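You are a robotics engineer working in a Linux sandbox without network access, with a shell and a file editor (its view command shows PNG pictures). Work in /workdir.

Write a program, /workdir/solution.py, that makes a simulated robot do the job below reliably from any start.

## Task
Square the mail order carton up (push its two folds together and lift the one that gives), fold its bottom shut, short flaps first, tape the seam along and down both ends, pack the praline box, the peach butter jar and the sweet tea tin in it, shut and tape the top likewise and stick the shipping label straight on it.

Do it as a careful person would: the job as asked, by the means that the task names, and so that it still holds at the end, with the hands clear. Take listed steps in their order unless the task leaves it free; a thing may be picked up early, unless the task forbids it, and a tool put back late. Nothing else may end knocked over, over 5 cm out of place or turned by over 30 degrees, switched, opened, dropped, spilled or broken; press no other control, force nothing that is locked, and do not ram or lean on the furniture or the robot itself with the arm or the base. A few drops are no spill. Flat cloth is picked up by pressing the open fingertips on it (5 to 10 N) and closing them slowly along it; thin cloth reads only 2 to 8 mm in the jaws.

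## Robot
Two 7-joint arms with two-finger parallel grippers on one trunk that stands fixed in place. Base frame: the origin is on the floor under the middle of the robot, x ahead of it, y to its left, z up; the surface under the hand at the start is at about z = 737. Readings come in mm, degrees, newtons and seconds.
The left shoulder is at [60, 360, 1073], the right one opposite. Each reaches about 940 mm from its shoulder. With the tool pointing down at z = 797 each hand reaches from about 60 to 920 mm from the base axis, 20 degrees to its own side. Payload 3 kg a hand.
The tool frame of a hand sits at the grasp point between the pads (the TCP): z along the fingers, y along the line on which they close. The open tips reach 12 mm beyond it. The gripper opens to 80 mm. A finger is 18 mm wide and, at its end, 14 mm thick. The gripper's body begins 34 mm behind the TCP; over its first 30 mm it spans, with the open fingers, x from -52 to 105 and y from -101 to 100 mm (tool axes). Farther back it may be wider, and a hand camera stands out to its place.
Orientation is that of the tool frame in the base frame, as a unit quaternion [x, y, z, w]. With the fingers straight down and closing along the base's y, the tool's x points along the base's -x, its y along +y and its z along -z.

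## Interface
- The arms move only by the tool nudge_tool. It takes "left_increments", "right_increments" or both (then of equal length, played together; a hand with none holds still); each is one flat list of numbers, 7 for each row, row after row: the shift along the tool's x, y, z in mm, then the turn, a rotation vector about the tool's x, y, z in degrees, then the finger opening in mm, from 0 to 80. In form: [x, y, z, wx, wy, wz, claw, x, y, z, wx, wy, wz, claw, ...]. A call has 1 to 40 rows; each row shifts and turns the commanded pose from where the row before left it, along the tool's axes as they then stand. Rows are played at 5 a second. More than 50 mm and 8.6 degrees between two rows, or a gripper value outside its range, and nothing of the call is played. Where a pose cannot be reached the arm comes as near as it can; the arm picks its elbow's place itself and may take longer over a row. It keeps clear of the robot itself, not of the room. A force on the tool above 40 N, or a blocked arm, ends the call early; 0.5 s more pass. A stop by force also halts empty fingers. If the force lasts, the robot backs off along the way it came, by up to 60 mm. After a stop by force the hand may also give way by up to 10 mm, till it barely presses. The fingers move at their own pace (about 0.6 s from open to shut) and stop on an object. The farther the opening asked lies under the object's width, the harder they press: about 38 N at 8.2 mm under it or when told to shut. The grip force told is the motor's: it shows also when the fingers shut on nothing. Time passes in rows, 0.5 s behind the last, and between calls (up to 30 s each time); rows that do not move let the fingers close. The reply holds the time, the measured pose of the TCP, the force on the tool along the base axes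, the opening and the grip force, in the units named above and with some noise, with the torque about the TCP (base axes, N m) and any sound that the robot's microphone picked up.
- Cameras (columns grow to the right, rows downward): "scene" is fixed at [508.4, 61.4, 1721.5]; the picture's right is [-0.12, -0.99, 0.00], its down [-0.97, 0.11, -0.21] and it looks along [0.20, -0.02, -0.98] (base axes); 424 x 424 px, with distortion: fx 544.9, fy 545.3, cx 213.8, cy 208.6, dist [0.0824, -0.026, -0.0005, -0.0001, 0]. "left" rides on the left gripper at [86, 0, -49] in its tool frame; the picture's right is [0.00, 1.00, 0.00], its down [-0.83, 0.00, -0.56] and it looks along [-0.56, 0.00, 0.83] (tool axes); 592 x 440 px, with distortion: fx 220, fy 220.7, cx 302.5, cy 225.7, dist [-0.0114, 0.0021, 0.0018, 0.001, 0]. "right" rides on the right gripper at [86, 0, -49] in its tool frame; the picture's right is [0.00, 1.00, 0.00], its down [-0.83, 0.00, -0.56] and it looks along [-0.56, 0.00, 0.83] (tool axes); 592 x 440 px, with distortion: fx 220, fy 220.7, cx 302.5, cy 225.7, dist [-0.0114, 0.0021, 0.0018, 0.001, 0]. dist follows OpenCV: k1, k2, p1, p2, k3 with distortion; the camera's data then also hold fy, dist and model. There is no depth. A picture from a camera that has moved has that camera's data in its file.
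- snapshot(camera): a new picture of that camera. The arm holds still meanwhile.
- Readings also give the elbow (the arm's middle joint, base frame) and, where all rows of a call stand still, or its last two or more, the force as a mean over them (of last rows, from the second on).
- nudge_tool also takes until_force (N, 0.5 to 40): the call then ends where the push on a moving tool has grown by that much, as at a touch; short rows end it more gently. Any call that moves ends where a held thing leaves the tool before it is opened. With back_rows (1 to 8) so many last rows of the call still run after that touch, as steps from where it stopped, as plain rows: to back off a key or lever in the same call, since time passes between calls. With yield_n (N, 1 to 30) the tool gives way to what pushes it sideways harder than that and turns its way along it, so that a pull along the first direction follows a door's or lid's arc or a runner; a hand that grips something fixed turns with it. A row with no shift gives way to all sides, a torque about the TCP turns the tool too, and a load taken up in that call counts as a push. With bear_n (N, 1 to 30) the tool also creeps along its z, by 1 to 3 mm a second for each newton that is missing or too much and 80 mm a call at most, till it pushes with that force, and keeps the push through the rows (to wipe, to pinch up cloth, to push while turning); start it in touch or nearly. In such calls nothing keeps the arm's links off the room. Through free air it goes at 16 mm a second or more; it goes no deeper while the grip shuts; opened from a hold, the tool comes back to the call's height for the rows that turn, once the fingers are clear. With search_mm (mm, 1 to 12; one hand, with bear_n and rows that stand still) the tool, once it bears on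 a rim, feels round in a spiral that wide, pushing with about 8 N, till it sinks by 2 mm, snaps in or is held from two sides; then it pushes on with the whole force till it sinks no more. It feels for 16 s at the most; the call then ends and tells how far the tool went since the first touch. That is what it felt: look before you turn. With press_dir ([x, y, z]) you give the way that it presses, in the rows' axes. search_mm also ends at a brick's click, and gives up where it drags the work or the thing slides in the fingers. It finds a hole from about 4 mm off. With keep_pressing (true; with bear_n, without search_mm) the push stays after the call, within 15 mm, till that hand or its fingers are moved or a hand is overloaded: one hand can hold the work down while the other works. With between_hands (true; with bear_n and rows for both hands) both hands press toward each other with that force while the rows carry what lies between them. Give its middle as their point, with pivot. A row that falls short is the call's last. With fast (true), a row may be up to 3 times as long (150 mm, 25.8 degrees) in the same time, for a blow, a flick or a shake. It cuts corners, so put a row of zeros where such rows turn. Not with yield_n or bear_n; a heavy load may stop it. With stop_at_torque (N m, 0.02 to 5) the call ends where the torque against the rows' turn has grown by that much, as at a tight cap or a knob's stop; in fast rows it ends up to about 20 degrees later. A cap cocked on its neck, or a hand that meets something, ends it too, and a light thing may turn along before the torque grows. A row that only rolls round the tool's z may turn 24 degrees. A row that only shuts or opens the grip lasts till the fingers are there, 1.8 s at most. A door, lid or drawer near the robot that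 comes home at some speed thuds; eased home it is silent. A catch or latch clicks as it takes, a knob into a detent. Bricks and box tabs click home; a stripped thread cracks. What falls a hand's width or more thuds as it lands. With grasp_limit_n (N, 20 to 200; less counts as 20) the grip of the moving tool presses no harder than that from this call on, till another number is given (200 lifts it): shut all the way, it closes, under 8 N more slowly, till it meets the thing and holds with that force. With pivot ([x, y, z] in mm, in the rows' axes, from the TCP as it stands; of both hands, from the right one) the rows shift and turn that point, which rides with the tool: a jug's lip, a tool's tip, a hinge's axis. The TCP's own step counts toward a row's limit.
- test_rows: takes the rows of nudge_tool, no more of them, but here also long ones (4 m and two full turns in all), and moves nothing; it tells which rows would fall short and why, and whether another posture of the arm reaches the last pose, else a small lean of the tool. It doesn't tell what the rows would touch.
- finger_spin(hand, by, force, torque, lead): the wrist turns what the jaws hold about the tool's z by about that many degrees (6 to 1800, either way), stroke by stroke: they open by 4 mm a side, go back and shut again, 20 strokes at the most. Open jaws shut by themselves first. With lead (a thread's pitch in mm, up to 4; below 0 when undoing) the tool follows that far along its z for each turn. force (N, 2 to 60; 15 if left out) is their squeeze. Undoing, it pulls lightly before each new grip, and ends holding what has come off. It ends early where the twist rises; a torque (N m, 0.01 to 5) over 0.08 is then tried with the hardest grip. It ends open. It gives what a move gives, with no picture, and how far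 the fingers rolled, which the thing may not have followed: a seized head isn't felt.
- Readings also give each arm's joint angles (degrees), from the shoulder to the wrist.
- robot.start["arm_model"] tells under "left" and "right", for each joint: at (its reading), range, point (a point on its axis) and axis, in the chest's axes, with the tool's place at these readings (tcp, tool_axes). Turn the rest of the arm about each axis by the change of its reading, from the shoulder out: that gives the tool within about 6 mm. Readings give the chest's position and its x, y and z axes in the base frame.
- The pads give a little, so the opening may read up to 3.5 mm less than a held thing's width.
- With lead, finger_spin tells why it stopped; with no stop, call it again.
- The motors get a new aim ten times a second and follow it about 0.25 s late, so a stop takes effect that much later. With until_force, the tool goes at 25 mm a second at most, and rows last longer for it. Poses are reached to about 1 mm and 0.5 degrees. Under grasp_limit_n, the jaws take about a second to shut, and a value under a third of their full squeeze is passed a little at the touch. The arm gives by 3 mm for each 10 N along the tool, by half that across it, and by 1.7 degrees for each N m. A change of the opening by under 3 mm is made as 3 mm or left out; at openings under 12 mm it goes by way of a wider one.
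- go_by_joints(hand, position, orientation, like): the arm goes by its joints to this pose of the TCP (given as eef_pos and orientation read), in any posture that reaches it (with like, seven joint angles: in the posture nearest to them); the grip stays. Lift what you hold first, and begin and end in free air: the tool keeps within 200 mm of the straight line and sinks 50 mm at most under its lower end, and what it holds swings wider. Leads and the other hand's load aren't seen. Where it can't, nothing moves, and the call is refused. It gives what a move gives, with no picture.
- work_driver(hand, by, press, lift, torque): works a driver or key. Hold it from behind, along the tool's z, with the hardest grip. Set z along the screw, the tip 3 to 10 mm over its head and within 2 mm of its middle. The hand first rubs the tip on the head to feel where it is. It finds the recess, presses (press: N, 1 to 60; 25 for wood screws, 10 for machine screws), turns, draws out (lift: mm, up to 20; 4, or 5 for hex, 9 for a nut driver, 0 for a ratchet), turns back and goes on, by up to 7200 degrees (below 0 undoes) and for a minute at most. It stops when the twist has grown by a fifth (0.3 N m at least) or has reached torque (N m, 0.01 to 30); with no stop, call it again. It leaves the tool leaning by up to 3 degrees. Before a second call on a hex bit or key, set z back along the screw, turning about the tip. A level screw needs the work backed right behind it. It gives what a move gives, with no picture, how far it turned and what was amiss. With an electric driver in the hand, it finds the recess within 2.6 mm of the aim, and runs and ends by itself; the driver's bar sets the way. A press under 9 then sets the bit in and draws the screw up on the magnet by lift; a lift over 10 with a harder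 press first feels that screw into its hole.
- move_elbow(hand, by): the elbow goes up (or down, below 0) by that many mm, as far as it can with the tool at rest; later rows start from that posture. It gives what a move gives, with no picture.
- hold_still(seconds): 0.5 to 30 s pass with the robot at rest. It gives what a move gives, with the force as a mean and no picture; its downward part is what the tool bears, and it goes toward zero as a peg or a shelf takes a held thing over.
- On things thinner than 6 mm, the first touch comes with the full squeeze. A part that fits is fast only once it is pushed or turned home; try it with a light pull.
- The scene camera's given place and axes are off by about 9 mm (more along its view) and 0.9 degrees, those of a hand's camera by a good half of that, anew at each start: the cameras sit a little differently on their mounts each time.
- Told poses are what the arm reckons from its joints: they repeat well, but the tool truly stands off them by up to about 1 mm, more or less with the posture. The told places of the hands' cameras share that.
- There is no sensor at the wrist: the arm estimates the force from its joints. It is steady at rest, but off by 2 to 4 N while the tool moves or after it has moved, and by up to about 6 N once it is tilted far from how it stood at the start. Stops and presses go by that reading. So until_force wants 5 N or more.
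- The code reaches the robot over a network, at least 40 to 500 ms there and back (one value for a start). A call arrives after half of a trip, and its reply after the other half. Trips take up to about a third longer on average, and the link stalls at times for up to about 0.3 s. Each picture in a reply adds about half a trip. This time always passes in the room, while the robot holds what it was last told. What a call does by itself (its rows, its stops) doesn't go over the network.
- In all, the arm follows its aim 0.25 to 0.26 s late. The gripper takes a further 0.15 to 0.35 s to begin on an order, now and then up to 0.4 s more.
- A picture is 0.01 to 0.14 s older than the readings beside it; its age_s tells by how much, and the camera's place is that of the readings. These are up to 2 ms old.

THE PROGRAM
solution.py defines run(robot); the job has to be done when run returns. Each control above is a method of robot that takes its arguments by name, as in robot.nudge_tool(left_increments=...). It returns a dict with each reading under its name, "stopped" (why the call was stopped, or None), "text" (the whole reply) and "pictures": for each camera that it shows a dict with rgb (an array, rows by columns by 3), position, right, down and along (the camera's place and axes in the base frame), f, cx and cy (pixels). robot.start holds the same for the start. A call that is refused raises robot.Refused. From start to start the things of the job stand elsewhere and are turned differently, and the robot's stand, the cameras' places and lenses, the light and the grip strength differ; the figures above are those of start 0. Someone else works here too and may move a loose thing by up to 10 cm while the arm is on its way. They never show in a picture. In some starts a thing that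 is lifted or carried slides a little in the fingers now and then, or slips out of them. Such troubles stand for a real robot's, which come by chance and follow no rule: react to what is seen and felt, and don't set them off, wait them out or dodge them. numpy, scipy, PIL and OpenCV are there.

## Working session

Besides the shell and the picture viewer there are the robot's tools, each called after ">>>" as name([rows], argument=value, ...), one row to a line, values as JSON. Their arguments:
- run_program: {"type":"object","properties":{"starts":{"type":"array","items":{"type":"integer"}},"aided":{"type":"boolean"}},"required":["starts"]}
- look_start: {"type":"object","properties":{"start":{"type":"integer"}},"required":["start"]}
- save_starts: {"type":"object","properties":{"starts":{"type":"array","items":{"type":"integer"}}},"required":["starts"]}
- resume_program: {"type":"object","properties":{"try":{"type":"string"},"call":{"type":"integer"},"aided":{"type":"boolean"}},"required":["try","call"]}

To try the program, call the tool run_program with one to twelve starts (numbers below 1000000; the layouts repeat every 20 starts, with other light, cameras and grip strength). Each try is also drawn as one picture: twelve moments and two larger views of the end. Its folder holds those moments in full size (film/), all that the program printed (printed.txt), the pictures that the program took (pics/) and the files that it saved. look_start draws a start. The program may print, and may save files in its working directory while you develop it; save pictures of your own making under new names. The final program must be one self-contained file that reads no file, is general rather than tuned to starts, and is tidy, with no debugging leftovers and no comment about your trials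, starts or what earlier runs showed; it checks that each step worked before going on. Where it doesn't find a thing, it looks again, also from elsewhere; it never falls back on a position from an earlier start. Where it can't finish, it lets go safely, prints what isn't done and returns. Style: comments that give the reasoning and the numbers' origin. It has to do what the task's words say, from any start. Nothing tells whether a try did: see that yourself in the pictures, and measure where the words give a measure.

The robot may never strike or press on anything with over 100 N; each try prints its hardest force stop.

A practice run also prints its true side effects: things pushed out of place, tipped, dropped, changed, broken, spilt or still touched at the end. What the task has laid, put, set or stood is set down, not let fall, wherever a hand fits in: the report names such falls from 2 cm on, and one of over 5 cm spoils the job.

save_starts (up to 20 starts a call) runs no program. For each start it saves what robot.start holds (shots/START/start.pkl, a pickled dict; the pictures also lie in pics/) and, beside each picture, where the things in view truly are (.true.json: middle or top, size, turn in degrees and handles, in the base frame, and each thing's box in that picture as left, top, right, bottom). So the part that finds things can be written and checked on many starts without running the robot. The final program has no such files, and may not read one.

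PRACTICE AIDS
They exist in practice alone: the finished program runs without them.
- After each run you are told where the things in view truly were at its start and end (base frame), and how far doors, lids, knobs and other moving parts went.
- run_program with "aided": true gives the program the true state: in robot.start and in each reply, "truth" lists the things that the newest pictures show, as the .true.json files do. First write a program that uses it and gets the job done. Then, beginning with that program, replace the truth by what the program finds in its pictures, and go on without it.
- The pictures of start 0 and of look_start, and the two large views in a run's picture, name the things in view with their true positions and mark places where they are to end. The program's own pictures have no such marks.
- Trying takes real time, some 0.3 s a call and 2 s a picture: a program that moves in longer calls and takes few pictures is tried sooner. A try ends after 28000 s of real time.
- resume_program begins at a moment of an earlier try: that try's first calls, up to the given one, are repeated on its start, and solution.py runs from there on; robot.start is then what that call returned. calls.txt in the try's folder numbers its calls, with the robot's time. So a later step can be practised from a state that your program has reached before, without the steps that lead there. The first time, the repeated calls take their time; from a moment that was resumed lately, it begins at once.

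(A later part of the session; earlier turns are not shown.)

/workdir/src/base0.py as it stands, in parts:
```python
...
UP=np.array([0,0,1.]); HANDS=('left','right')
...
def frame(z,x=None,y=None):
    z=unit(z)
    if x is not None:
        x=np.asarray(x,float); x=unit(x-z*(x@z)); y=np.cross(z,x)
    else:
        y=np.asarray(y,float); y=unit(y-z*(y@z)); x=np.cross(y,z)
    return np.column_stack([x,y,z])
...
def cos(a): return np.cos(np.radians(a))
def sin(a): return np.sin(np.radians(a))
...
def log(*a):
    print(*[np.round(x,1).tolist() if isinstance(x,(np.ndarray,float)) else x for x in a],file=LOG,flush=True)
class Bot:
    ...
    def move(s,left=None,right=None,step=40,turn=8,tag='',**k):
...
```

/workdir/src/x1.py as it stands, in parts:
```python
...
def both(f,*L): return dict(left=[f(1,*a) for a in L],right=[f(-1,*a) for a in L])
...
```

View /workdir/tmp/a.png

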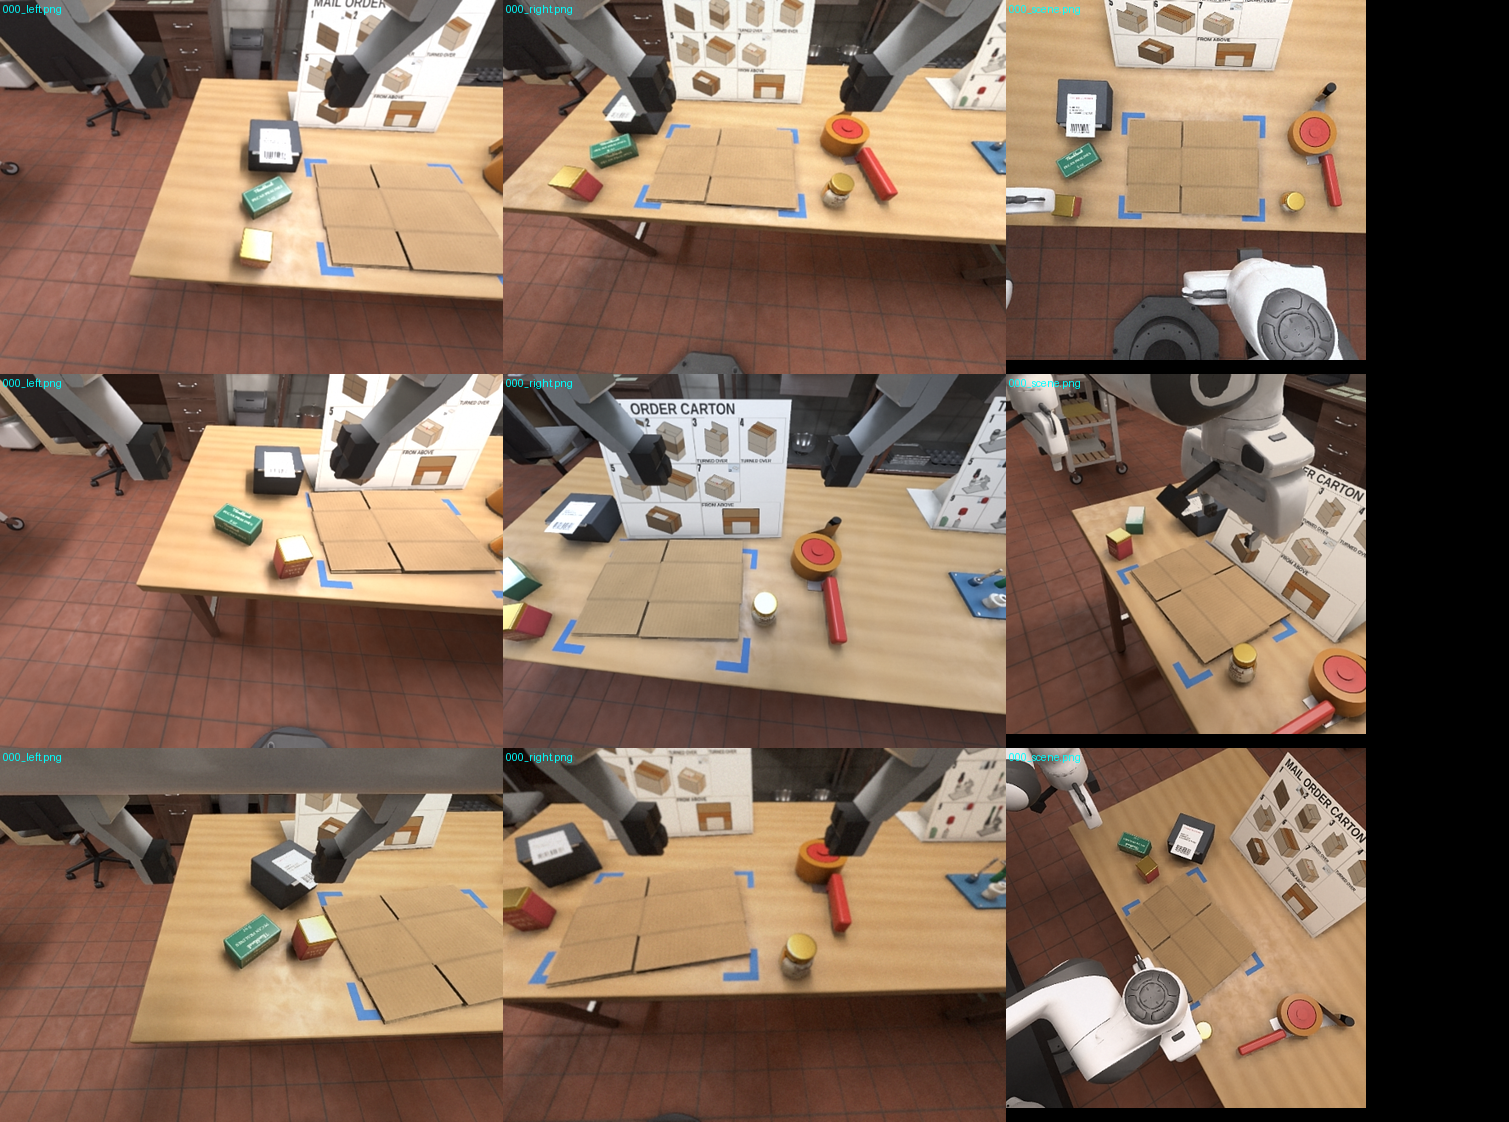

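```bash
cd /workdir; cat > exp/e40.py <<'EOF'
def view(s,at,az,th,D):
    out=np.array([cos(az),s*sin(az),0]); t=th-34.2
    R=frame(-UP*cos(t)-out*sin(t),x=out)
    return (at+D*(UP*cos(th)+out*sin(th))-R@[86,0,-49],R,80)
def run(robot):
    b=Bot(robot); shots=[]
    def snap():
        for h in HANDS:
            r=b.snap(h); shots.append((h,b.n,{k:v for k,v in r.items() if k!='pictures'},{k:v for k,v in r['pictures'][h].items() if k!='rgb'}))
        return r
    b.move(**both(lambda s:view(s,np.array([720,s*230-60,737.]),180,25,430),())); snap()
    T={t['name']:t for s in shots for t in s[2]['truth']}
    c=np.array(T['shipping label']['centre'])+T['peach butter jar']['centre']; c/=2; c[2]=760; c[0]-=30
    for az,th,D in((205,52,340),(140,35,300),(90,15,320),(35,38,310)):
        b.move(**both(lambda s:view(s,c+[0,s*210,0],az,th,D),()),step=50,turn=8.5,tag=f'v{az}'); snap()
        log(b.last['left_joint angles'],b.last['right_joint angles'])
    pickle.dump(shots,open('shots.pkl','wb'))
EOF
cat src/base0.py src/x1.py exp/e40.py > solution.py; for s in 1 7 15 16 2; do V=1 python tools/mock.py $s; done
```

```text
1  [13, 12, 5, 102, 2, 75, 18] [7, 8, 0, 108, 1, 73, 6] 
4 v205 [32, 12, 6, 125, -28, 38, 84] [9, -4, 5, 147, -26, 25, 61] 
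7 v140 [10, 16, 11, 115, -4, 48, -17] [1, 10, -3, 123, 2, 46, -43] 
10 v90 [17, 32, 11, 84, -24, 75, -54] [6, 19, 0, 104, -22, 60, -72] 
13 v35 [1, 45, 21, 70, -13, 70, -123] [-11, 38, 12, 80, -5, 66, -144] 
mock done 10
1  [2, 13, 17, 102, -1, 75, 20] [11, 8, -5, 108, 2, 73, 6] 
4 v205 [3, -5, 16, 149, -25, 25, 65] [30, 7, 7, 132, -29, 36, 84] 
7 v140 [0, 7, 2, 128, 0, 45, -39] [12, 11, 6, 122, -1, 46, -21] 
10 v90 [5, 17, 5, 108, -23, 61, -68] [17, 25, 8, 94, -22, 70, -56] 
13 v35 [-11, 33, 14, 87, -6, 63, -141] [0, 38, 17, 81, -9, 65, -127] 
mock done 11
1  [9, 12, 9, 102, 1, 75, 18] [9, 8, -3, 108, 1, 73, 6] 
4 v205 [21, 12, 4, 125, -26, 33, 70] [24, 12, -1, 126, -25, 33, 68] 
7 v140 [-2, 23, 12, 105, -5, 52, -28] [0, 23, 8, 105, -4, 52, -30] 
10 v90 [7, 38, 12, 75, -26, 75, -65] [9, 37, 9, 76, -25, 74, -66] 
13 v35 [4, 68, 9, 27, -6, 89, -137] [0, 67, 18, 28, -14, 88, -136] {'left MOCK short': 'row 6 13mm 1deg'}
mock done 10
1  [15, 12, 3, 102, 2, 75, 17] [6, 8, 1, 108, 1, 73, 6] 
4 v205 [38, 26, 0, 103, -23, 45, 79] [8, 6, -3, 136, -21, 24, 49] 
7 v140 [11, 32, 14, 91, -8, 57, -13] [-11, 23, 4, 104, -1, 52, -46] 
10 v90 [31, 67, -11, 27, -7, 99, -65] [-3, 33, 5, 84, -24, 66, -78] {'left MOCK short': 'row 6 32mm 4deg'}
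13 v35 [17, 78, 3, 27, 0, 102, -127] [-7, 71, 2, 27, 0, 92, -151] {'left MOCK short': 'row 6 194mm 25deg', 'right MOCK short': 'row 6 61mm 7deg'}
mock done 9
1  [9, 12, 9, 102, 1, 75, 18] [9, 8, -3, 108, 1, 73, 6] 
4 v205 [16, 2, 7, 139, -28, 29, 71] [24, 6, 5, 133, -28, 33, 77] 
7 v140 [1, 13, 5, 120, -1, 47, -33] [6, 14, 7, 118, -2, 47, -27] 
10 v90 [8, 24, 7, 97, -24, 66, -65] [12, 28, 8, 91, -23, 70, -61] 
13 v35 [-8, 41, 17, 75, -9, 68, -136] [-4, 43, 18, 72, -10, 69, -131] 
mock done 10
```

```bash
cd /workdir; sed -i 's/c\[2\]=760; c\[0\]-=30/c[2]=760; c[0]=690/; s/(35,38,310)/(45,38,290)/' exp/e40.py
cat src/base0.py src/x1.py exp/e40.py > solution.py; for s in 7 15 16 6; do python tools/mock.py $s; done
```

```text
mock done 10
mock done 10
mock done 9
mock done 10
```

>>> run_program(starts=[20,21,22,23,24,25,26,27,28,29], aided=true)

```text
start 20: the program ran to its end; ended at 13 s after 15 calls; force stops 0; side effects: none; picture: runs/049_start20/film.png
truly, at the start (base frame, mm): mail order carton middle [734.0, 2.0, 746.0], turned -108.0 degrees; praline box middle [664.0, 274.0, 764.0], turned -36.0 degrees; mail order carton inside top [691.0, 16.0, 818.0], turned -108.0 degrees; peach butter jar middle [596.0, -358.0, 778.0], turned -73.0 degrees; sweet tea tin middle [669.0, 162.0, 778.0], turned 84.0 degrees; shipping label middle [783.0, 249.0, 820.0], turned -105.0 degrees; mail order carton back bottom flap middle [609.0, -105.0, 755.0], turned to 0.0 degrees (shut 90.0, open 0.0); mail order carton back wall middle [691.0, -131.0, 755.0], turned to 178.0 degrees (shut 90.0, open 0.0); mail order carton back top flap middle [774.0, -157.0, 755.0], turned to 0.0 degrees (shut 90.0, open 0.0); label feeder middle [813.0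, 241.0, 782.0], turned -105.0 degrees; mail order carton front bottom flap middle [651.0, 28.0, 746.0], turned to 0.0 degrees (shut 90.0, open 0.0); mail order carton left bottom flap middle [664.0, 56.0, 753.0], turned to 0.0 degrees (shut 90.0, open 0.0); red tape gun middle [757.0, -391.0, 773.0], turned 30.0 degrees; mail order carton left wall middle [743.0, 31.0, 753.0], turned to 2.0 degrees (shut 90.0, open 0.0); mail order carton front top flap middle [816.0, -24.0, 746.0], turned to 0.0 degrees (shut 90.0, open 0.0); mail order carton left top flap middle [821.0, 6.0, 753.0], turned to 0.0 degrees (shut 90.0, open 0.0)
truly, at the end (base frame, mm): mail order carton middle [734.0, 2.0, 746.0], turned -108.0 degrees; praline box middle [664.0, 274.0, 764.0], turned -36.0 degrees; mail order carton inside top [691.0, 16.0, 818.0], turned -108.0 degrees; peach butter jar middle [596.0, -358.0, 778.0], turned -73.0 degrees; sweet tea tin middle [669.0, 162.0, 778.0], turned 84.0 degrees; shipping label middle [783.0, 249.0, 820.0], turned -105.0 degrees; label feeder middle [813.0, 241.0, 782.0], turned -105.0 degrees; red tape gun middle [757.0, -391.0, 773.0], turned 30.0 degrees; mail order carton right top flap middle [761.0, -185.0, 749.0], turned to -0.0 degrees (shut 90.0, open 0.0); mail order carton back top flap middle [774.0, -157.0, 755.0], turned to 0.0 degrees (shut 90.0, open 0.0); mail order carton left bottom flap middle [664.0, 56.0, 753.0], turned to 0.0 degrees (shut 90.0, open 0.0); mail order carton right wall middle [682.0, -160.0, 749.0], turned to 2.0 degrees (shut 90.0, open 0.0); mail order carton left wall middle [743.0, 31.0, 753.0], turned to 2.0 degrees (shut 90.0, open 0.0); mail order carton back wall middle [691.0, -131.0, 755.0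], turned to 178.0 degrees (shut 90.0, open 0.0); mail order carton front bottom flap middle [651.0, 28.0, 746.0], turned to 0.0 degrees (shut 90.0, open 0.0); mail order carton left top flap middle [821.0, 6.0, 753.0], turned to 0.0 degrees (shut 90.0, open 0.0)
truly, parts that move: mail order carton back bottom flap turns from 90 (shut) to 0 (open) degrees: 0 at the start, 0 to 0 on the way, 0 at the end; mail order carton back wall turns from 90 (shut) to 0 (open) degrees: 178 at the start, 178 to 178 on the way, 178 at the end; mail order carton back top flap turns from 90 (shut) to 0 (open) degrees: 0 at the start, 0 to 0 on the way, 0 at the end; mail order carton front bottom flap turns from 90 (shut) to 0 (open) degrees: 0 at the start, 0 to 0 on the way, 0 at the end; mail order carton left bottom flap turns from 90 (shut) to 0 (open) degrees: 0 at the start, 0 to 0 on the way, 0 at the end; mail order carton left wall turns from 90 (shut) to 0 (open) degrees: 2 at the start, 2 to 2 on the way, 2 at the end; mail order carton front top flap turns from 90 (shut) to 0 (open) degrees: 0 at the start, 0 to 0 on the way, 0 at the end; mail order carton left top flap turns from 90 (shut) to 0 (open) degrees: 0 at the start, 0 to 0 on the way, 0 at the end

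start 21: the program ran to its end; ended at 10 s after 15 calls; force stops 0; side effects: none; picture: runs/049_start21/film.png
truly, at the start (base frame, mm): mail order carton middle [709.0, -55.0, 746.0], turned -94.0 degrees; praline box middle [729.0, 164.0, 764.0], turned -61.0 degrees; mail order carton inside top [665.0, -52.0, 818.0], turned -94.0 degrees; peach butter jar middle [605.0, -369.0, 777.0], turned -84.0 degrees; sweet tea tin middle [617.0, 191.0, 778.0], turned -99.0 degrees; shipping label middle [832.0, 143.0, 819.0], turned -94.0 degrees; mail order carton back bottom flap middle [615.0, -189.0, 755.0], turned to 0.0 degrees (shut 90.0, open 0.0); mail order carton back wall middle [701.0, -195.0, 755.0], turned to 178.0 degrees (shut 90.0, open 0.0); red tape gun middle [739.0, -444.0, 773.0], turned 6.0 degrees; mail order carton back top flap middle [787.0, -200.0, 755.0], turned to 0.0 degrees (shut 90.0, open 0.0); label feeder middle [863.0, 141.0, 782.0], turned -94.0 degrees; mail order carton front bottom flap middle [623.0, -50.0, 746.0], turned to 0.0 degrees (shut 90.0, open 0.0); mail order carton left bottom flap middle [629.0, -20.0, 752.0], turned to 0.0 degrees (shut 90.0, open 0.0); mail order carton left wall middle [711.0, -25.0, 752.0], turned to 2.0 degrees (shut 90.0, open 0.0); mail order carton front top flap middle [796.0, -61.0, 746.0], turned to 0.0 degrees (shut 90.0, open 0.0); mail order carton left top flap middle [794.0, -30.0, 752.0], turned to 0.0 degrees (shut 90.0, open 0.0)
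truly, at the end (base frame, mm): mail order carton middle [709.0, -55.0, 746.0], turned -94.0 degrees; praline box middle [729.0, 164.0, 764.0], turned -61.0 degrees; mail order carton inside top [665.0, -52.0, 818.0], turned -94.0 degrees; peach butter jar middle [605.0, -369.0, 777.0], turned -84.0 degrees; sweet tea tin middle [617.0, 191.0, 778.0], turned -99.0 degrees; shipping label middle [832.0, 143.0, 819.0], turned -94.0 degrees; red tape gun middle [739.0, -444.0, 773.0], turned 6.0 degrees; label feeder middle [863.0, 141.0, 782.0], turned -94.0 degrees; mail order carton right top flap middle [781.0, -230.0, 748.0], turned to -0.0 degrees (shut 90.0, open 0.0); mail order carton right wall middle [699.0, -225.0, 748.0], turned to 2.0 degrees (shut 90.0, open 0.0); mail order carton back top flap middle [787.0, -200.0, 755.0], turned to 0.0 degrees (shut 90.0, open 0.0); mail order carton left wall middle [711.0, -25.0, 752.0], turned to 2.0 degrees (shut 90.0, open 0.0); mail order carton back wall middle [701.0, -195.0, 755.0], turned to 178.0 degrees (shut 90.0, open 0.0); mail order carton left top flap middle [794.0, -30.0, 752.0], turned to 0.0 degrees (shut 90.0, open 0.0); mail order carton right bottom flap middle [617.0, -220.0, 748.0], turned to -0.0 degrees (shut 90.0, open 0.0); mail order carton left bottom flap middle [629.0, -20.0, 752.0], turned to 0.0 degrees (shut 90.0, open 0.0)
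truly, parts that move: mail order carton back bottom flap turns from 90 (shut) to 0 (open) degrees: 0 at the start, 0 to 0 on the way, 0 at the end; mail order carton back wall turns from 90 (shut) to 0 (open) degrees: 178 at the start, 178 to 178 on the way, 178 at the end; mail order carton back top flap turns from 90 (shut) to 0 (open) degrees: 0 at the start, 0 to 0 on the way, 0 at the end; mail order carton front bottom flap turns from 90 (shut) to 0 (open) degrees: 0 at the start, 0 to 0 on the way, 0 at the end; mail order carton left bottom flap turns from 90 (shut) to 0 (open) degrees: 0 at the start, 0 to 0 on the way, 0 at the end; mail order carton left wall turns from 90 (shut) to 0 (open) degrees: 2 at the start, 2 to 2 on the way, 2 at the end; mail order carton front top flap turns from 90 (shut) to 0 (open) degrees: 0 at the start, 0 to 0 on the way, 0 at the end; mail order carton left top flap turns from 90 (shut) to 0 (open) degrees: 0 at the start, 0 to 0 on the way, 0 at the end

start 22: the program ran to its end; ended at 20 s after 15 calls; force stops 0; side effects: none; picture: runs/049_start22/film.png
truly, at the start (base frame, mm): mail order carton middle [701.0, 49.0, 746.0], turned -100.0 degrees; praline box middle [691.0, 300.0, 765.0], turned -85.0 degrees; mail order carton inside top [657.0, 57.0, 818.0], turned -100.0 degrees; peach butter jar middle [626.0, -241.0, 778.0], turned -58.0 degrees; sweet tea tin middle [908.0, 158.0, 778.0], turned -66.0 degrees; shipping label middle [835.0, 303.0, 820.0], turned -77.0 degrees; mail order carton back bottom flap middle [591.0, -73.0, 755.0], turned to 0.0 degrees (shut 90.0, open 0.0); mail order carton back wall middle [676.0, -88.0, 755.0], turned to 178.0 degrees (shut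 90.0, open 0.0); mail order carton front bottom flap middle [616.0, 65.0, 746.0], turned to 0.0 degrees (shut 90.0, open 0.0); mail order carton left bottom flap middle [625.0, 94.0, 753.0], turned to 0.0 degrees (shut 90.0, open 0.0); mail order carton back top flap middle [760.0, -104.0, 755.0], turned to 0.0 degrees (shut 90.0, open 0.0); mail order carton left wall middle [706.0, 79.0, 753.0], turned to 2.0 degrees (shut 90.0, open 0.0); mail order carton front top flap middle [786.0, 34.0, 746.0], turned to 0.0 degrees (shut 90.0, open 0.0); mail order carton left top flap middle [787.0, 64.0, 753.0], turned to 0.0 degrees (shut 90.0, open 0.0)
truly, at the end (base frame, mm): mail order carton middle [701.0, 49.0, 746.0], turned -100.0 degrees; praline box middle [691.0, 300.0, 765.0], turned -85.0 degrees; mail order carton inside top [657.0, 57.0, 818.0], turned -100.0 degrees; peach butter jar middle [626.0, -241.0, 778.0], turned -58.0 degrees; sweet tea tin middle [908.0, 158.0, 778.0], turned -66.0 degrees; shipping label middle [835.0, 303.0, 820.0], turned -77.0 degrees; label feeder middle [865.0, 310.0, 782.0], turned -77.0 degrees; red tape gun middle [851.0, -313.0, 774.0], turned -7.0 degrees; mail order carton right top flap middle [751.0, -133.0, 749.0], turned to -0.0 degrees (shut 90.0, open 0.0); mail order carton back top flap middle [760.0, -104.0, 755.0], turned to 0.0 degrees (shut 90.0, open 0.0); mail order carton right wall middle [670.0, -118.0, 749.0], turned to 2.0 degrees (shut 90.0, open 0.0); mail order carton back wall middle [676.0, -88.0, 755.0], turned to 178.0 degrees (shut 90.0, open 0.0); mail order carton right bottom flap middle [589.0, -103.0, 749.0], turned to -0.0 degrees (shut 90.0, open 0.0); mail order carton left wall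 middle [706.0, 79.0, 753.0], turned to 2.0 degrees (shut 90.0, open 0.0); mail order carton back bottom flap middle [591.0, -73.0, 755.0], turned to 0.0 degrees (shut 90.0, open 0.0); mail order carton left top flap middle [787.0, 64.0, 753.0], turned to 0.0 degrees (shut 90.0, open 0.0)
truly, parts that move: mail order carton back bottom flap turns from 90 (shut) to 0 (open) degrees: 0 at the start, 0 to 0 on the way, 0 at the end; mail order carton back wall turns from 90 (shut) to 0 (open) degrees: 178 at the start, 178 to 178 on the way, 178 at the end; mail order carton front bottom flap turns from 90 (shut) to 0 (open) degrees: 0 at the start, 0 to 0 on the way, 0 at the end; mail order carton left bottom flap turns from 90 (shut) to 0 (open) degrees: 0 at the start, 0 to 0 on the way, 0 at the end; mail order carton back top flap turns from 90 (shut) to 0 (open) degrees: 0 at the start, 0 to 0 on the way, 0 at the end; mail order carton left wall turns from 90 (shut) to 0 (open) degrees: 2 at the start, 2 to 2 on the way, 2 at the end; mail order carton front top flap turns from 90 (shut) to 0 (open) degrees: 0 at the start, 0 to 0 on the way, 0 at the end; mail order carton left top flap turns from 90 (shut) to 0 (open) degrees: 0 at the start, 0 to 0 on the way, 0 at the end

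start 23: the program ran to its end; ended at 19 s after 15 calls; force stops 0; side effects: none; picture: runs/049_start23/film.png
truly, at the start (base frame, mm): mail order carton middle [730.0, 55.0, 734.0], turned -87.0 degrees; praline box middle [730.0, 305.0, 752.0], turned 59.0 degrees; mail order carton inside top [686.0, 52.0, 805.0], turned -87.0 degrees; peach butter jar middle [663.0, -269.0, 765.0], turned -77.0 degrees; sweet tea tin middle [623.0, 329.0, 765.0], turned -46.0 degrees; shipping label middle [829.0, 265.0, 807.0], turned -87.0 degrees; mail order carton back bottom flap middle [652.0, -90.0, 742.0], turned to 0.0 degrees (shut 90.0, open 0.0); mail order carton back wall middle [738.0, -85.0, 742.0], turned to 178.0 degrees (shut 90.0, open 0.0); mail order carton left bottom flap middle [646.0, 80.0, 740.0], turned to 0.0 degrees (shut 90.0, open 0.0); mail order carton front bottom flap middle [644.0, 50.0, 734.0], turned to 0.0 degrees (shut 90.0, open 0.0); label feeder middle [860.0, 267.0, 769.0], turned -87.0 degrees; mail order carton left wall middle [729.0, 85.0, 740.0], turned to 2.0 degrees (shut 90.0, open 0.0); mail order carton back top flap middle [824.0, -80.0, 742.0], turned to 0.0 degrees (shut 90.0, open 0.0); mail order carton left top flap middle [811.0, 89.0, 740.0], turned to 0.0 degrees (shut 90.0, open 0.0); mail order carton front top flap middle [816.0, 59.0, 734.0], turned to 0.0 degrees (shut 90.0, open 0.0); red tape gun middle [805.0, -328.0, 761.0], turned 13.0 degrees
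truly, at the end (base frame, mm): mail order carton middle [730.0, 55.0, 734.0], turned -87.0 degrees; praline box middle [730.0, 305.0, 752.0], turned 59.0 degrees; mail order carton inside top [686.0, 52.0, 805.0], turned -87.0 degrees; peach butter jar middle [663.0, -269.0, 765.0], turned -77.0 degrees; sweet tea tin middle [623.0, 329.0, 765.0], turned -46.0 degrees; shipping label middle [829.0, 265.0, 807.0], turned -87.0 degrees; red tape gun middle [805.0, -328.0, 761.0], turned 13.0 degrees; label feeder middle [860.0, 267.0, 769.0], turned -87.0 degrees; mail order carton right wall middle [740.0, -115.0, 736.0], turned to 2.0 degrees (shut 90.0, open 0.0); mail order carton right top flap middle [822.0, -111.0, 736.0], turned to -0.0 degrees (shut 90.0, open 0.0); mail order carton right bottom flap middle [657.0, -120.0, 736.0], turned to -0.0 degrees (shut 90.0, open 0.0); mail order carton left wall middle [729.0, 85.0, 740.0], turned to 2.0 degrees (shut 90.0, open 0.0); mail order carton back wall middle [738.0, -85.0, 742.0], turned to 178.0 degrees (shut 90.0, open 0.0); mail order carton left top flap middle [811.0, 89.0, 740.0], turned to 0.0 degrees (shut 90.0, open 0.0); mail order carton back top flap middle [824.0, -80.0, 742.0], turned to 0.0 degrees (shut 90.0, open 0.0); mail order carton back bottom flap middle [652.0, -90.0, 742.0], turned to 0.0 degrees (shut 90.0, open 0.0)
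truly, parts that move: mail order carton back bottom flap turns from 90 (shut) to 0 (open) degrees: 0 at the start, 0 to 0 on the way, 0 at the end; mail order carton back wall turns from 90 (shut) to 0 (open) degrees: 178 at the start, 178 to 178 on the way, 178 at the end; mail order carton left bottom flap turns from 90 (shut) to 0 (open) degrees: 0 at the start, 0 to 0 on the way, 0 at the end; mail order carton front bottom flap turns from 90 (shut) to 0 (open) degrees: 0 at the start, 0 to 0 on the way, 0 at the end; mail order carton left wall turns from 90 (shut) to 0 (open) degrees: 2 at the start, 2 to 2 on the way, 2 at the end; mail order carton back top flap turns from 90 (shut) to 0 (open) degrees: 0 at the start, 0 to 0 on the way, 0 at the end; mail order carton left top flap turns from 90 (shut) to 0 (open) degrees: 0 at the start, 0 to 0 on the way, 0 at the end; mail order carton front top flap turns from 90 (shut) to 0 (open) degrees: 0 at the start, 0 to 0 on the way, 0 at the end

start 24: the program ran to its end; ended at 18 s after 15 calls; force stops 0; side effects: none; picture: runs/049_start24/film.png
truly, at the start (base frame, mm): mail order carton middle [676.0, 11.0, 740.0], turned -72.0 degrees; praline box middle [616.0, 285.0, 758.0], turned 143.0 degrees; mail order carton inside top [634.0, -3.0, 812.0], turned -72.0 degrees; peach butter jar middle [633.0, -285.0, 771.0], turned -60.0 degrees; sweet tea tin middle [613.0, 180.0, 772.0], turned -162.0 degrees; shipping label middle [749.0, 266.0, 813.0], turned -74.0 degrees; mail order carton back bottom flap middle [637.0, -149.0, 749.0], turned to 0.0 degrees (shut 90.0, open 0.0); mail order carton back wall middle [719.0, -122.0, 749.0], turned to 178.0 degrees (shut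 90.0, open 0.0); mail order carton front bottom flap middle [594.0, -16.0, 740.0], turned to 0.0 degrees (shut 90.0, open 0.0); mail order carton left bottom flap middle [588.0, 14.0, 746.0], turned to 0.0 degrees (shut 90.0, open 0.0); mail order carton back top flap middle [801.0, -96.0, 749.0], turned to 0.0 degrees (shut 90.0, open 0.0); mail order carton left wall middle [667.0, 40.0, 746.0], turned to 2.0 degrees (shut 90.0, open 0.0); mail order carton front top flap middle [758.0, 37.0, 740.0], turned to 0.0 degrees (shut 90.0, open 0.0); mail order carton left top flap middle [745.0, 65.0, 746.0], turned to 0.0 degrees (shut 90.0, open 0.0); red tape gun middle [744.0, -413.0, 767.0], turned 9.0 degrees; label feeder middle [779.0, 274.0, 776.0], turned -74.0 degrees
truly, at the end (base frame, mm): mail order carton middle [676.0, 11.0, 740.0], turned -72.0 degrees; praline box middle [616.0, 285.0, 758.0], turned 143.0 degrees; mail order carton inside top [634.0, -3.0, 812.0], turned -72.0 degrees; peach butter jar middle [633.0, -285.0, 771.0], turned -60.0 degrees; sweet tea tin middle [613.0, 180.0, 772.0], turned -162.0 degrees; shipping label middle [749.0, 266.0, 813.0], turned -74.0 degrees; label feeder middle [779.0, 274.0, 776.0], turned -74.0 degrees; red tape gun middle [744.0, -413.0, 767.0], turned 9.0 degrees; mail order carton right wall middle [728.0, -151.0, 742.0], turned to 2.0 degrees (shut 90.0, open 0.0); mail order carton right bottom flap middle [650.0, -176.0, 742.0], turned to -0.0 degrees (shut 90.0, open 0.0); mail order carton back wall middle [719.0, -122.0, 749.0], turned to 178.0 degrees (shut 90.0, open 0.0); mail order carton right top flap middle [807.0, -126.0, 742.0], turned to -0.0 degrees (shut 90.0, open 0.0); mail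 order carton back bottom flap middle [637.0, -149.0, 749.0], turned to 0.0 degrees (shut 90.0, open 0.0); mail order carton back top flap middle [801.0, -96.0, 749.0], turned to 0.0 degrees (shut 90.0, open 0.0); mail order carton left top flap middle [745.0, 65.0, 746.0], turned to 0.0 degrees (shut 90.0, open 0.0); mail order carton front top flap middle [758.0, 37.0, 740.0], turned to 0.0 degrees (shut 90.0, open 0.0)
truly, parts that move: mail order carton back bottom flap turns from 90 (shut) to 0 (open) degrees: 0 at the start, 0 to 0 on the way, 0 at the end; mail order carton back wall turns from 90 (shut) to 0 (open) degrees: 178 at the start, 178 to 178 on the way, 178 at the end; mail order carton front bottom flap turns from 90 (shut) to 0 (open) degrees: 0 at the start, 0 to 0 on the way, 0 at the end; mail order carton left bottom flap turns from 90 (shut) to 0 (open) degrees: 0 at the start, 0 to 0 on the way, 0 at the end; mail order carton back top flap turns from 90 (shut) to 0 (open) degrees: 0 at the start, 0 to 0 on the way, 0 at the end; mail order carton left wall turns from 90 (shut) to 0 (open) degrees: 2 at the start, 2 to 2 on the way, 2 at the end; mail order carton front top flap turns from 90 (shut) to 0 (open) degrees: 0 at the start, 0 to 0 on the way, 0 at the end; mail order carton left top flap turns from 90 (shut) to 0 (open) degrees: 0 at the start, 0 to 0 on the way, 0 at the end

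start 25: the program ran to its end; ended at 12 s after 15 calls; force stops 0; side effects: none; picture: runs/049_start25/film.png
truly, at the start (base frame, mm): mail order carton middle [658.0, 35.0, 737.0], turned -88.0 degrees; praline box middle [711.0, 241.0, 755.0], turned -26.0 degrees; mail order carton inside top [614.0, 33.0, 809.0], turned -88.0 degrees; peach butter jar middle [675.0, -259.0, 768.0], turned -88.0 degrees; sweet tea tin middle [605.0, 257.0, 769.0], turned 162.0 degrees; shipping label middle [815.0, 241.0, 810.0], turned -84.0 degrees; mail order carton back wall middle [664.0, -105.0, 746.0], turned to 178.0 degrees (shut 90.0, open 0.0); mail order carton back bottom flap middle [578.0, -108.0, 746.0], turned to 0.0 degrees (shut 90.0, open 0.0); red tape gun middle [730.0, -347.0, 764.0], turned 14.0 degrees; mail order carton left bottom flap middle [574.0, 62.0, 743.0], turned to 0.0 degrees (shut 90.0, open 0.0); mail order carton back top flap middle [750.0, -101.0, 746.0], turned to 0.0 degrees (shut 90.0, open 0.0); mail order carton front bottom flap middle [572.0, 32.0, 737.0], turned to 0.0 degrees (shut 90.0, open 0.0); mail order carton left wall middle [657.0, 65.0, 743.0], turned to 2.0 degrees (shut 90.0, open 0.0); mail order carton left top flap middle [739.0, 69.0, 743.0], turned to 0.0 degrees (shut 90.0, open 0.0); label feeder middle [846.0, 245.0, 773.0], turned -84.0 degrees; mail order carton front top flap middle [744.0, 39.0, 737.0], turned to 0.0 degrees (shut 90.0, open 0.0)
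truly, at the end (base frame, mm): mail order carton middle [658.0, 35.0, 737.0], turned -88.0 degrees; praline box middle [711.0, 241.0, 755.0], turned -26.0 degrees; mail order carton inside top [614.0, 33.0, 809.0], turned -88.0 degrees; peach butter jar middle [675.0, -259.0, 768.0], turned -88.0 degrees; sweet tea tin middle [605.0, 257.0, 769.0], turned 162.0 degrees; shipping label middle [815.0, 241.0, 810.0], turned -84.0 degrees; red tape gun middle [730.0, -347.0, 764.0], turned 14.0 degrees; label feeder middle [846.0, 245.0, 773.0], turned -84.0 degrees; mail order carton right top flap middle [747.0, -131.0, 739.0], turned to -0.0 degrees (shut 90.0, open 0.0); mail order carton right wall middle [665.0, -135.0, 739.0], turned to 2.0 degrees (shut 90.0, open 0.0); mail order carton back top flap middle [750.0, -101.0, 746.0], turned to 0.0 degrees (shut 90.0, open 0.0); mail order carton back wall middle [664.0, -105.0, 746.0], turned to 178.0 degrees (shut 90.0, open 0.0); mail order carton left top flap middle [739.0, 69.0, 743.0], turned to 0.0 degrees (shut 90.0, open 0.0); mail order carton left wall middle [657.0, 65.0, 743.0], turned to 2.0 degrees (shut 90.0, open 0.0); mail order carton right bottom flap middle [583.0, -138.0, 739.0], turned to -0.0 degrees (shut 90.0, open 0.0); mail order carton front top flap middle [744.0, 39.0, 737.0], turned to 0.0 degrees (shut 90.0, open 0.0)
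truly, parts that move: mail order carton back wall turns from 90 (shut) to 0 (open) degrees: 178 at the start, 178 to 178 on the way, 178 at the end; mail order carton back bottom flap turns from 90 (shut) to 0 (open) degrees: 0 at the start, 0 to 0 on the way, 0 at the end; mail order carton left bottom flap turns from 90 (shut) to 0 (open) degrees: 0 at the start, 0 to 0 on the way, 0 at the end; mail order carton back top flap turns from 90 (shut) to 0 (open) degrees: 0 at the start, 0 to 0 on the way, 0 at the end; mail order carton front bottom flap turns from 90 (shut) to 0 (open) degrees: 0 at the start, 0 to 0 on the way, 0 at the end; mail order carton left wall turns from 90 (shut) to 0 (open) degrees: 2 at the start, 2 to 2 on the way, 2 at the end; mail order carton left top flap turns from 90 (shut) to 0 (open) degrees: 0 at the start, 0 to 0 on the way, 0 at the end; mail order carton front top flap turns from 90 (shut) to 0 (open) degrees: 0 at the start, 0 to 0 on the way, 0 at the end

start 26: the program ran to its end; ended at 16 s after 15 calls; force stops 0; side effects: none; picture: runs/049_start26/film.png
truly, at the start (base frame, mm): mail order carton middle [690.0, -88.0, 747.0], turned -108.0 degrees; praline box middle [727.0, 209.0, 765.0], turned -144.0 degrees; mail order carton inside top [647.0, -74.0, 819.0], turned -108.0 degrees; peach butter jar middle [555.0, -423.0, 778.0], turned -94.0 degrees; sweet tea tin middle [622.0, 118.0, 779.0], turned -64.0 degrees; shipping label middle [834.0, 131.0, 820.0], turned -92.0 degrees; mail order carton right wall middle [637.0, -250.0, 749.0], turned to 2.0 degrees (shut 90.0, open 0.0); mail order carton right bottom flap middle [558.0, -224.0, 749.0], turned to -0.0 degrees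 (shut 90.0, open 0.0); mail order carton back wall middle [646.0, -221.0, 756.0], turned to 178.0 degrees (shut 90.0, open 0.0); mail order carton back bottom flap middle [564.0, -194.0, 756.0], turned to 0.0 degrees (shut 90.0, open 0.0); mail order carton back top flap middle [728.0, -248.0, 756.0], turned to 0.0 degrees (shut 90.0, open 0.0); red tape gun middle [774.0, -472.0, 774.0], turned -3.0 degrees; mail order carton front bottom flap middle [608.0, -61.0, 747.0], turned to 0.0 degrees (shut 90.0, open 0.0); label feeder middle [865.0, 130.0, 783.0], turned -92.0 degrees; mail order carton front top flap middle [772.0, -115.0, 747.0], turned to 0.0 degrees (shut 90.0, open 0.0); mail order carton left wall middle [699.0, -59.0, 753.0], turned to 2.0 degrees (shut 90.0, open 0.0)
truly, at the end (base frame, mm): mail order carton middle [690.0, -88.0, 747.0], turned -108.0 degrees; praline box middle [727.0, 209.0, 765.0], turned -144.0 degrees; mail order carton inside top [647.0, -74.0, 819.0], turned -108.0 degrees; peach butter jar middle [555.0, -423.0, 778.0], turned -94.0 degrees; sweet tea tin middle [622.0, 118.0, 779.0], turned -64.0 degrees; shipping label middle [834.0, 131.0, 820.0], turned -92.0 degrees; red tape gun middle [774.0, -472.0, 774.0], turned -3.0 degrees; label feeder middle [865.0, 130.0, 783.0], turned -92.0 degrees; mail order carton right top flap middle [715.0, -275.0, 749.0], turned to -0.0 degrees (shut 90.0, open 0.0); mail order carton back top flap middle [728.0, -248.0, 756.0], turned to 0.0 degrees (shut 90.0, open 0.0); mail order carton left wall middle [699.0, -59.0, 753.0], turned to 2.0 degrees (shut 90.0, open 0.0); mail order carton left bottom flap middle [621.0, -34.0, 753.0], turned to 0.0 degrees (shut 90.0,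 open 0.0); mail order carton right wall middle [637.0, -250.0, 749.0], turned to 2.0 degrees (shut 90.0, open 0.0); mail order carton left top flap middle [777.0, -85.0, 753.0], turned to 0.0 degrees (shut 90.0, open 0.0); mail order carton back wall middle [646.0, -221.0, 756.0], turned to 178.0 degrees (shut 90.0, open 0.0); mail order carton front bottom flap middle [608.0, -61.0, 747.0], turned to 0.0 degrees (shut 90.0, open 0.0)
truly, parts that move: mail order carton right wall turns from 90 (shut) to 0 (open) degrees: 2 at the start, 2 to 2 on the way, 2 at the end; mail order carton right bottom flap turns from 90 (shut) to 0 (open) degrees: -0 at the start, -0 to -0 on the way, -0 at the end; mail order carton back wall turns from 90 (shut) to 0 (open) degrees: 178 at the start, 178 to 178 on the way, 178 at the end; mail order carton back bottom flap turns from 90 (shut) to 0 (open) degrees: 0 at the start, 0 to 0 on the way, 0 at the end; mail order carton back top flap turns from 90 (shut) to 0 (open) degrees: 0 at the start, 0 to 0 on the way, 0 at the end; mail order carton front bottom flap turns from 90 (shut) to 0 (open) degrees: 0 at the start, 0 to 0 on the way, 0 at the end; mail order carton front top flap turns from 90 (shut) to 0 (open) degrees: 0 at the start, 0 to 0 on the way, 0 at the end; mail order carton left wall turns from 90 (shut) to 0 (open) degrees: 2 at the start, 2 to 2 on the way, 2 at the end

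start 27: the program ran to its end; ended at 12 s after 15 calls; force stops 0; side effects: none; picture: runs/049_start27/film.png
truly, at the start (base frame, mm): mail order carton middle [677.0, 137.0, 750.0], turned -83.0 degrees; praline box middle [666.0, 416.0, 768.0], turned 90.0 degrees; mail order carton inside top [633.0, 132.0, 822.0], turned -83.0 degrees; peach butter jar middle [632.0, -191.0, 781.0], turned -73.0 degrees; sweet tea tin middle [574.0, 354.0, 782.0], turned 162.0 degrees; shipping label middle [762.0, 354.0, 823.0], turned -83.0 degrees; red tape gun middle [777.0, -240.0, 777.0], turned 17.0 degrees; mail order carton back wall middle [694.0, -2.0, 759.0], turned to 178.0 degrees (shut 90.0, open 0.0); mail order carton back bottom flap middle [609.0, -12.0, 759.0], turned to 0.0 degrees (shut 90.0, open 0.0); mail order carton back top flap middle [780.0, 9.0, 759.0], turned to 0.0 degrees (shut 90.0, open 0.0); label feeder middle [793.0, 358.0, 786.0], turned -83.0 degrees; mail order carton left bottom flap middle [592.0, 157.0, 756.0], turned to 0.0 degrees (shut 90.0, open 0.0); mail order carton left wall middle [674.0, 167.0, 756.0], turned to 2.0 degrees (shut 90.0, open 0.0); mail order carton front bottom flap middle [592.0, 127.0, 750.0], turned to 0.0 degrees (shut 90.0, open 0.0); mail order carton left top flap middle [756.0, 177.0, 756.0], turned to 0.0 degrees (shut 90.0, open 0.0); mail order carton front top flap middle [763.0, 147.0, 750.0], turned to 0.0 degrees (shut 90.0, open 0.0)
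truly, at the end (base frame, mm): mail order carton middle [677.0, 137.0, 750.0], turned -83.0 degrees; praline box middle [666.0, 416.0, 768.0], turned 90.0 degrees; mail order carton inside top [633.0, 132.0, 822.0], turned -83.0 degrees; peach butter jar middle [632.0, -191.0, 781.0], turned -73.0 degrees; sweet tea tin middle [574.0, 354.0, 782.0], turned 162.0 degrees; shipping label middle [762.0, 354.0, 823.0], turned -83.0 degrees; label feeder middle [793.0, 358.0, 786.0], turned -83.0 degrees; red tape gun middle [777.0, -240.0, 777.0], turned 17.0 degrees; mail order carton right wall middle [698.0, -32.0, 752.0], turned to 2.0 degrees (shut 90.0, open 0.0); mail order carton right top flap middle [780.0, -22.0, 752.0], turned to -0.0 degrees (shut 90.0, open 0.0); mail order carton left top flap middle [756.0, 177.0, 756.0], turned to 0.0 degrees (shut 90.0, open 0.0); mail order carton back wall middle [694.0, -2.0, 759.0], turned to 178.0 degrees (shut 90.0, open 0.0); mail order carton back top flap middle [780.0, 9.0, 759.0], turned to 0.0 degrees (shut 90.0, open 0.0); mail order carton left wall middle [674.0, 167.0, 756.0], turned to 2.0 degrees (shut 90.0, open 0.0); mail order carton right bottom flap middle [616.0, -42.0, 752.0], turned to -0.0 degrees (shut 90.0, open 0.0); mail order carton front top flap middle [763.0, 147.0, 750.0], turned to 0.0 degrees (shut 90.0, open 0.0)
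truly, parts that move: mail order carton back wall turns from 90 (shut) to 0 (open) degrees: 178 at the start, 178 to 178 on the way, 178 at the end; mail order carton back bottom flap turns from 90 (shut) to 0 (open) degrees: 0 at the start, 0 to 0 on the way, 0 at the end; mail order carton back top flap turns from 90 (shut) to 0 (open) degrees: 0 at the start, 0 to 0 on the way, 0 at the end; mail order carton left bottom flap turns from 90 (shut) to 0 (open) degrees: 0 at the start, 0 to 0 on the way, 0 at the end; mail order carton left wall turns from 90 (shut) to 0 (open) degrees: 2 at the start, 2 to 2 on the way, 2 at the end; mail order carton front bottom flap turns from 90 (shut) to 0 (open) degrees: 0 at the start, 0 to 0 on the way, 0 at the end; mail order carton left top flap turns from 90 (shut) to 0 (open) degrees: 0 at the start, 0 to 0 on the way, 0 at the end; mail order carton front top flap turns from 90 (shut) to 0 (open) degrees: 0 at the start, 0 to 0 on the way, 0 at the end

start 28: the program ran to its end; ended at 12 s after 15 calls; force stops 0; side effects: none; picture: runs/049_start28/film.png
truly, at the start (base frame, mm): mail order carton middle [706.0, -15.0, 743.0], turned -92.0 degrees; praline box middle [689.0, 283.0, 761.0], turned -7.0 degrees; mail order carton inside top [661.0, -14.0, 815.0], turned -92.0 degrees; peach butter jar middle [621.0, -304.0, 774.0], turned -63.0 degrees; sweet tea tin middle [682.0, 153.0, 775.0], turned 124.0 degrees; shipping label middle [830.0, 188.0, 816.0], turned -88.0 degrees; mail order carton left bottom flap middle [624.0, 18.0, 749.0], turned to 0.0 degrees (shut 90.0, open 0.0); mail order carton back bottom flap middle [614.0, -152.0, 752.0], turned to 0.0 degrees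 (shut 90.0, open 0.0); mail order carton back wall middle [701.0, -155.0, 752.0], turned to 178.0 degrees (shut 90.0, open 0.0); mail order carton front bottom flap middle [619.0, -12.0, 743.0], turned to 0.0 degrees (shut 90.0, open 0.0); red tape gun middle [714.0, -440.0, 770.0], turned -1.0 degrees; mail order carton left wall middle [707.0, 15.0, 749.0], turned to 2.0 degrees (shut 90.0, open 0.0); mail order carton back top flap middle [787.0, -158.0, 752.0], turned to 0.0 degrees (shut 90.0, open 0.0); label feeder middle [861.0, 189.0, 779.0], turned -88.0 degrees; mail order carton left top flap middle [789.0, 12.0, 749.0], turned to 0.0 degrees (shut 90.0, open 0.0); mail order carton front top flap middle [792.0, -18.0, 743.0], turned to 0.0 degrees (shut 90.0, open 0.0)
truly, at the end (base frame, mm): mail order carton middle [706.0, -15.0, 743.0], turned -92.0 degrees; praline box middle [689.0, 283.0, 761.0], turned -7.0 degrees; mail order carton inside top [661.0, -14.0, 815.0], turned -92.0 degrees; peach butter jar middle [621.0, -304.0, 774.0], turned -63.0 degrees; sweet tea tin middle [682.0, 153.0, 775.0], turned 124.0 degrees; shipping label middle [830.0, 188.0, 816.0], turned -88.0 degrees; label feeder middle [861.0, 189.0, 779.0], turned -88.0 degrees; red tape gun middle [714.0, -440.0, 770.0], turned -1.0 degrees; mail order carton right top flap middle [782.0, -188.0, 745.0], turned to -0.0 degrees (shut 90.0, open 0.0); mail order carton right wall middle [699.0, -185.0, 745.0], turned to 2.0 degrees (shut 90.0, open 0.0); mail order carton back top flap middle [787.0, -158.0, 752.0], turned to 0.0 degrees (shut 90.0, open 0.0); mail order carton back wall middle [701.0, -155.0, 752.0], turned to 178.0 degrees (shut 90.0, open 0.0); mail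 order carton left wall middle [707.0, 15.0, 749.0], turned to 2.0 degrees (shut 90.0, open 0.0); mail order carton left top flap middle [789.0, 12.0, 749.0], turned to 0.0 degrees (shut 90.0, open 0.0); mail order carton right bottom flap middle [617.0, -182.0, 745.0], turned to -0.0 degrees (shut 90.0, open 0.0); mail order carton back bottom flap middle [614.0, -152.0, 752.0], turned to 0.0 degrees (shut 90.0, open 0.0)
truly, parts that move: mail order carton left bottom flap turns from 90 (shut) to 0 (open) degrees: 0 at the start, 0 to 0 on the way, 0 at the end; mail order carton back bottom flap turns from 90 (shut) to 0 (open) degrees: 0 at the start, 0 to 0 on the way, 0 at the end; mail order carton back wall turns from 90 (shut) to 0 (open) degrees: 178 at the start, 178 to 178 on the way, 178 at the end; mail order carton front bottom flap turns from 90 (shut) to 0 (open) degrees: 0 at the start, 0 to 0 on the way, 0 at the end; mail order carton left wall turns from 90 (shut) to 0 (open) degrees: 2 at the start, 2 to 2 on the way, 2 at the end; mail order carton back top flap turns from 90 (shut) to 0 (open) degrees: 0 at the start, 0 to 0 on the way, 0 at the end; mail order carton left top flap turns from 90 (shut) to 0 (open) degrees: 0 at the start, 0 to 0 on the way, 0 at the end; mail order carton front top flap turns from 90 (shut) to 0 (open) degrees: 0 at the start, 0 to 0 on the way, 0 at the end

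start 29: the program ran to its end; ended at 14 s after 15 calls; force stops 0; side effects: none; picture: runs/049_start29/film.png
truly, at the start (base frame, mm): mail order carton middle [658.0, -44.0, 735.0], turned -80.0 degrees; praline box middle [661.0, 230.0, 753.0], turned 129.0 degrees; mail order carton inside top [614.0, -52.0, 807.0], turned -80.0 degrees; peach butter jar middle [564.0, -373.0, 767.0], turned -75.0 degrees; sweet tea tin middle [656.0, 125.0, 767.0], turned 102.0 degrees; shipping label middle [800.0, 130.0, 809.0], turned -52.0 degrees; mail order carton back bottom flap middle [598.0, -197.0, 744.0], turned to 0.0 degrees (shut 90.0, open 0.0); mail order carton back wall middle [683.0, -182.0, 744.0], turned to 178.0 degrees (shut 90.0, open 0.0); mail order carton front bottom flap middle [573.0, -60.0, 735.0], turned to 0.0 degrees (shut 90.0, open 0.0); mail order carton left bottom flap middle [571.0, -29.0, 742.0], turned to 0.0 degrees (shut 90.0, open 0.0); mail order carton back top flap middle [768.0, -167.0, 744.0], turned to 0.0 degrees (shut 90.0, open 0.0); mail order carton left wall middle [653.0, -15.0, 742.0], turned to 2.0 degrees (shut 90.0, open 0.0); mail order carton front top flap middle [743.0, -29.0, 735.0], turned to 0.0 degrees (shut 90.0, open 0.0); mail order carton left top flap middle [734.0, 0.0, 742.0], turned to 0.0 degrees (shut 90.0, open 0.0); red tape gun middle [775.0, -469.0, 762.0], turned -8.0 degrees; label feeder middle [825.0, 149.0, 771.0], turned -52.0 degrees
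truly, at the end (base frame, mm): mail order carton middle [658.0, -44.0, 735.0], turned -80.0 degrees; praline box middle [661.0, 230.0, 753.0], turned 129.0 degrees; mail order carton inside top [614.0, -52.0, 807.0], turned -80.0 degrees; peach butter jar middle [564.0, -373.0, 767.0], turned -75.0 degrees; sweet tea tin middle [656.0, 125.0, 767.0], turned 102.0 degrees; shipping label middle [800.0, 130.0, 809.0], turned -52.0 degrees; label feeder middle [825.0, 149.0, 771.0], turned -52.0 degrees; red tape gun middle [775.0, -469.0, 762.0], turned -8.0 degrees; mail order carton left top flap middle [734.0, 0.0, 742.0], turned to 0.0 degrees (shut 90.0, open 0.0); mail order carton front top flap middle [743.0, -29.0, 735.0], turned to 0.0 degrees (shut 90.0, open 0.0); mail order carton left wall middle [653.0, -15.0, 742.0], turned to 2.0 degrees (shut 90.0, open 0.0); mail order carton right wall middle [688.0, -212.0, 738.0], turned to 2.0 degrees (shut 90.0, open 0.0); mail order carton right top flap middle [769.0, -197.0, 738.0], turned to -0.0 degrees (shut 90.0, open 0.0); mail order carton back wall middle [683.0, -182.0, 744.0], turned to 178.0 degrees (shut 90.0, open 0.0); mail order carton right bottom flap middle [607.0, -226.0, 738.0], turned to -0.0 degrees (shut 90.0, open 0.0); mail order carton back top flap middle [768.0, -167.0, 744.0], turned to 0.0 degrees (shut 90.0, open 0.0)
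truly, parts that move: mail order carton back bottom flap turns from 90 (shut) to 0 (open) degrees: 0 at the start, 0 to 0 on the way, 0 at the end; mail order carton back wall turns from 90 (shut) to 0 (open) degrees: 178 at the start, 178 to 178 on the way, 178 at the end; mail order carton front bottom flap turns from 90 (shut) to 0 (open) degrees: 0 at the start, 0 to 0 on the way, 0 at the end; mail order carton left bottom flap turns from 90 (shut) to 0 (open) degrees: 0 at the start, 0 to 0 on the way, 0 at the end; mail order carton back top flap turns from 90 (shut) to 0 (open) degrees: 0 at the start, 0 to 0 on the way, 0 at the end; mail order carton left wall turns from 90 (shut) to 0 (open) degrees: 2 at the start, 2 to 2 on the way, 2 at the end; mail order carton front top flap turns from 90 (shut) to 0 (open) degrees: 0 at the start, 0 to 0 on the way, 0 at the end; mail order carton left top flap turns from 90 (shut) to 0 (open) degrees: 0 at the start, 0 to 0 on the way, 0 at the end
```

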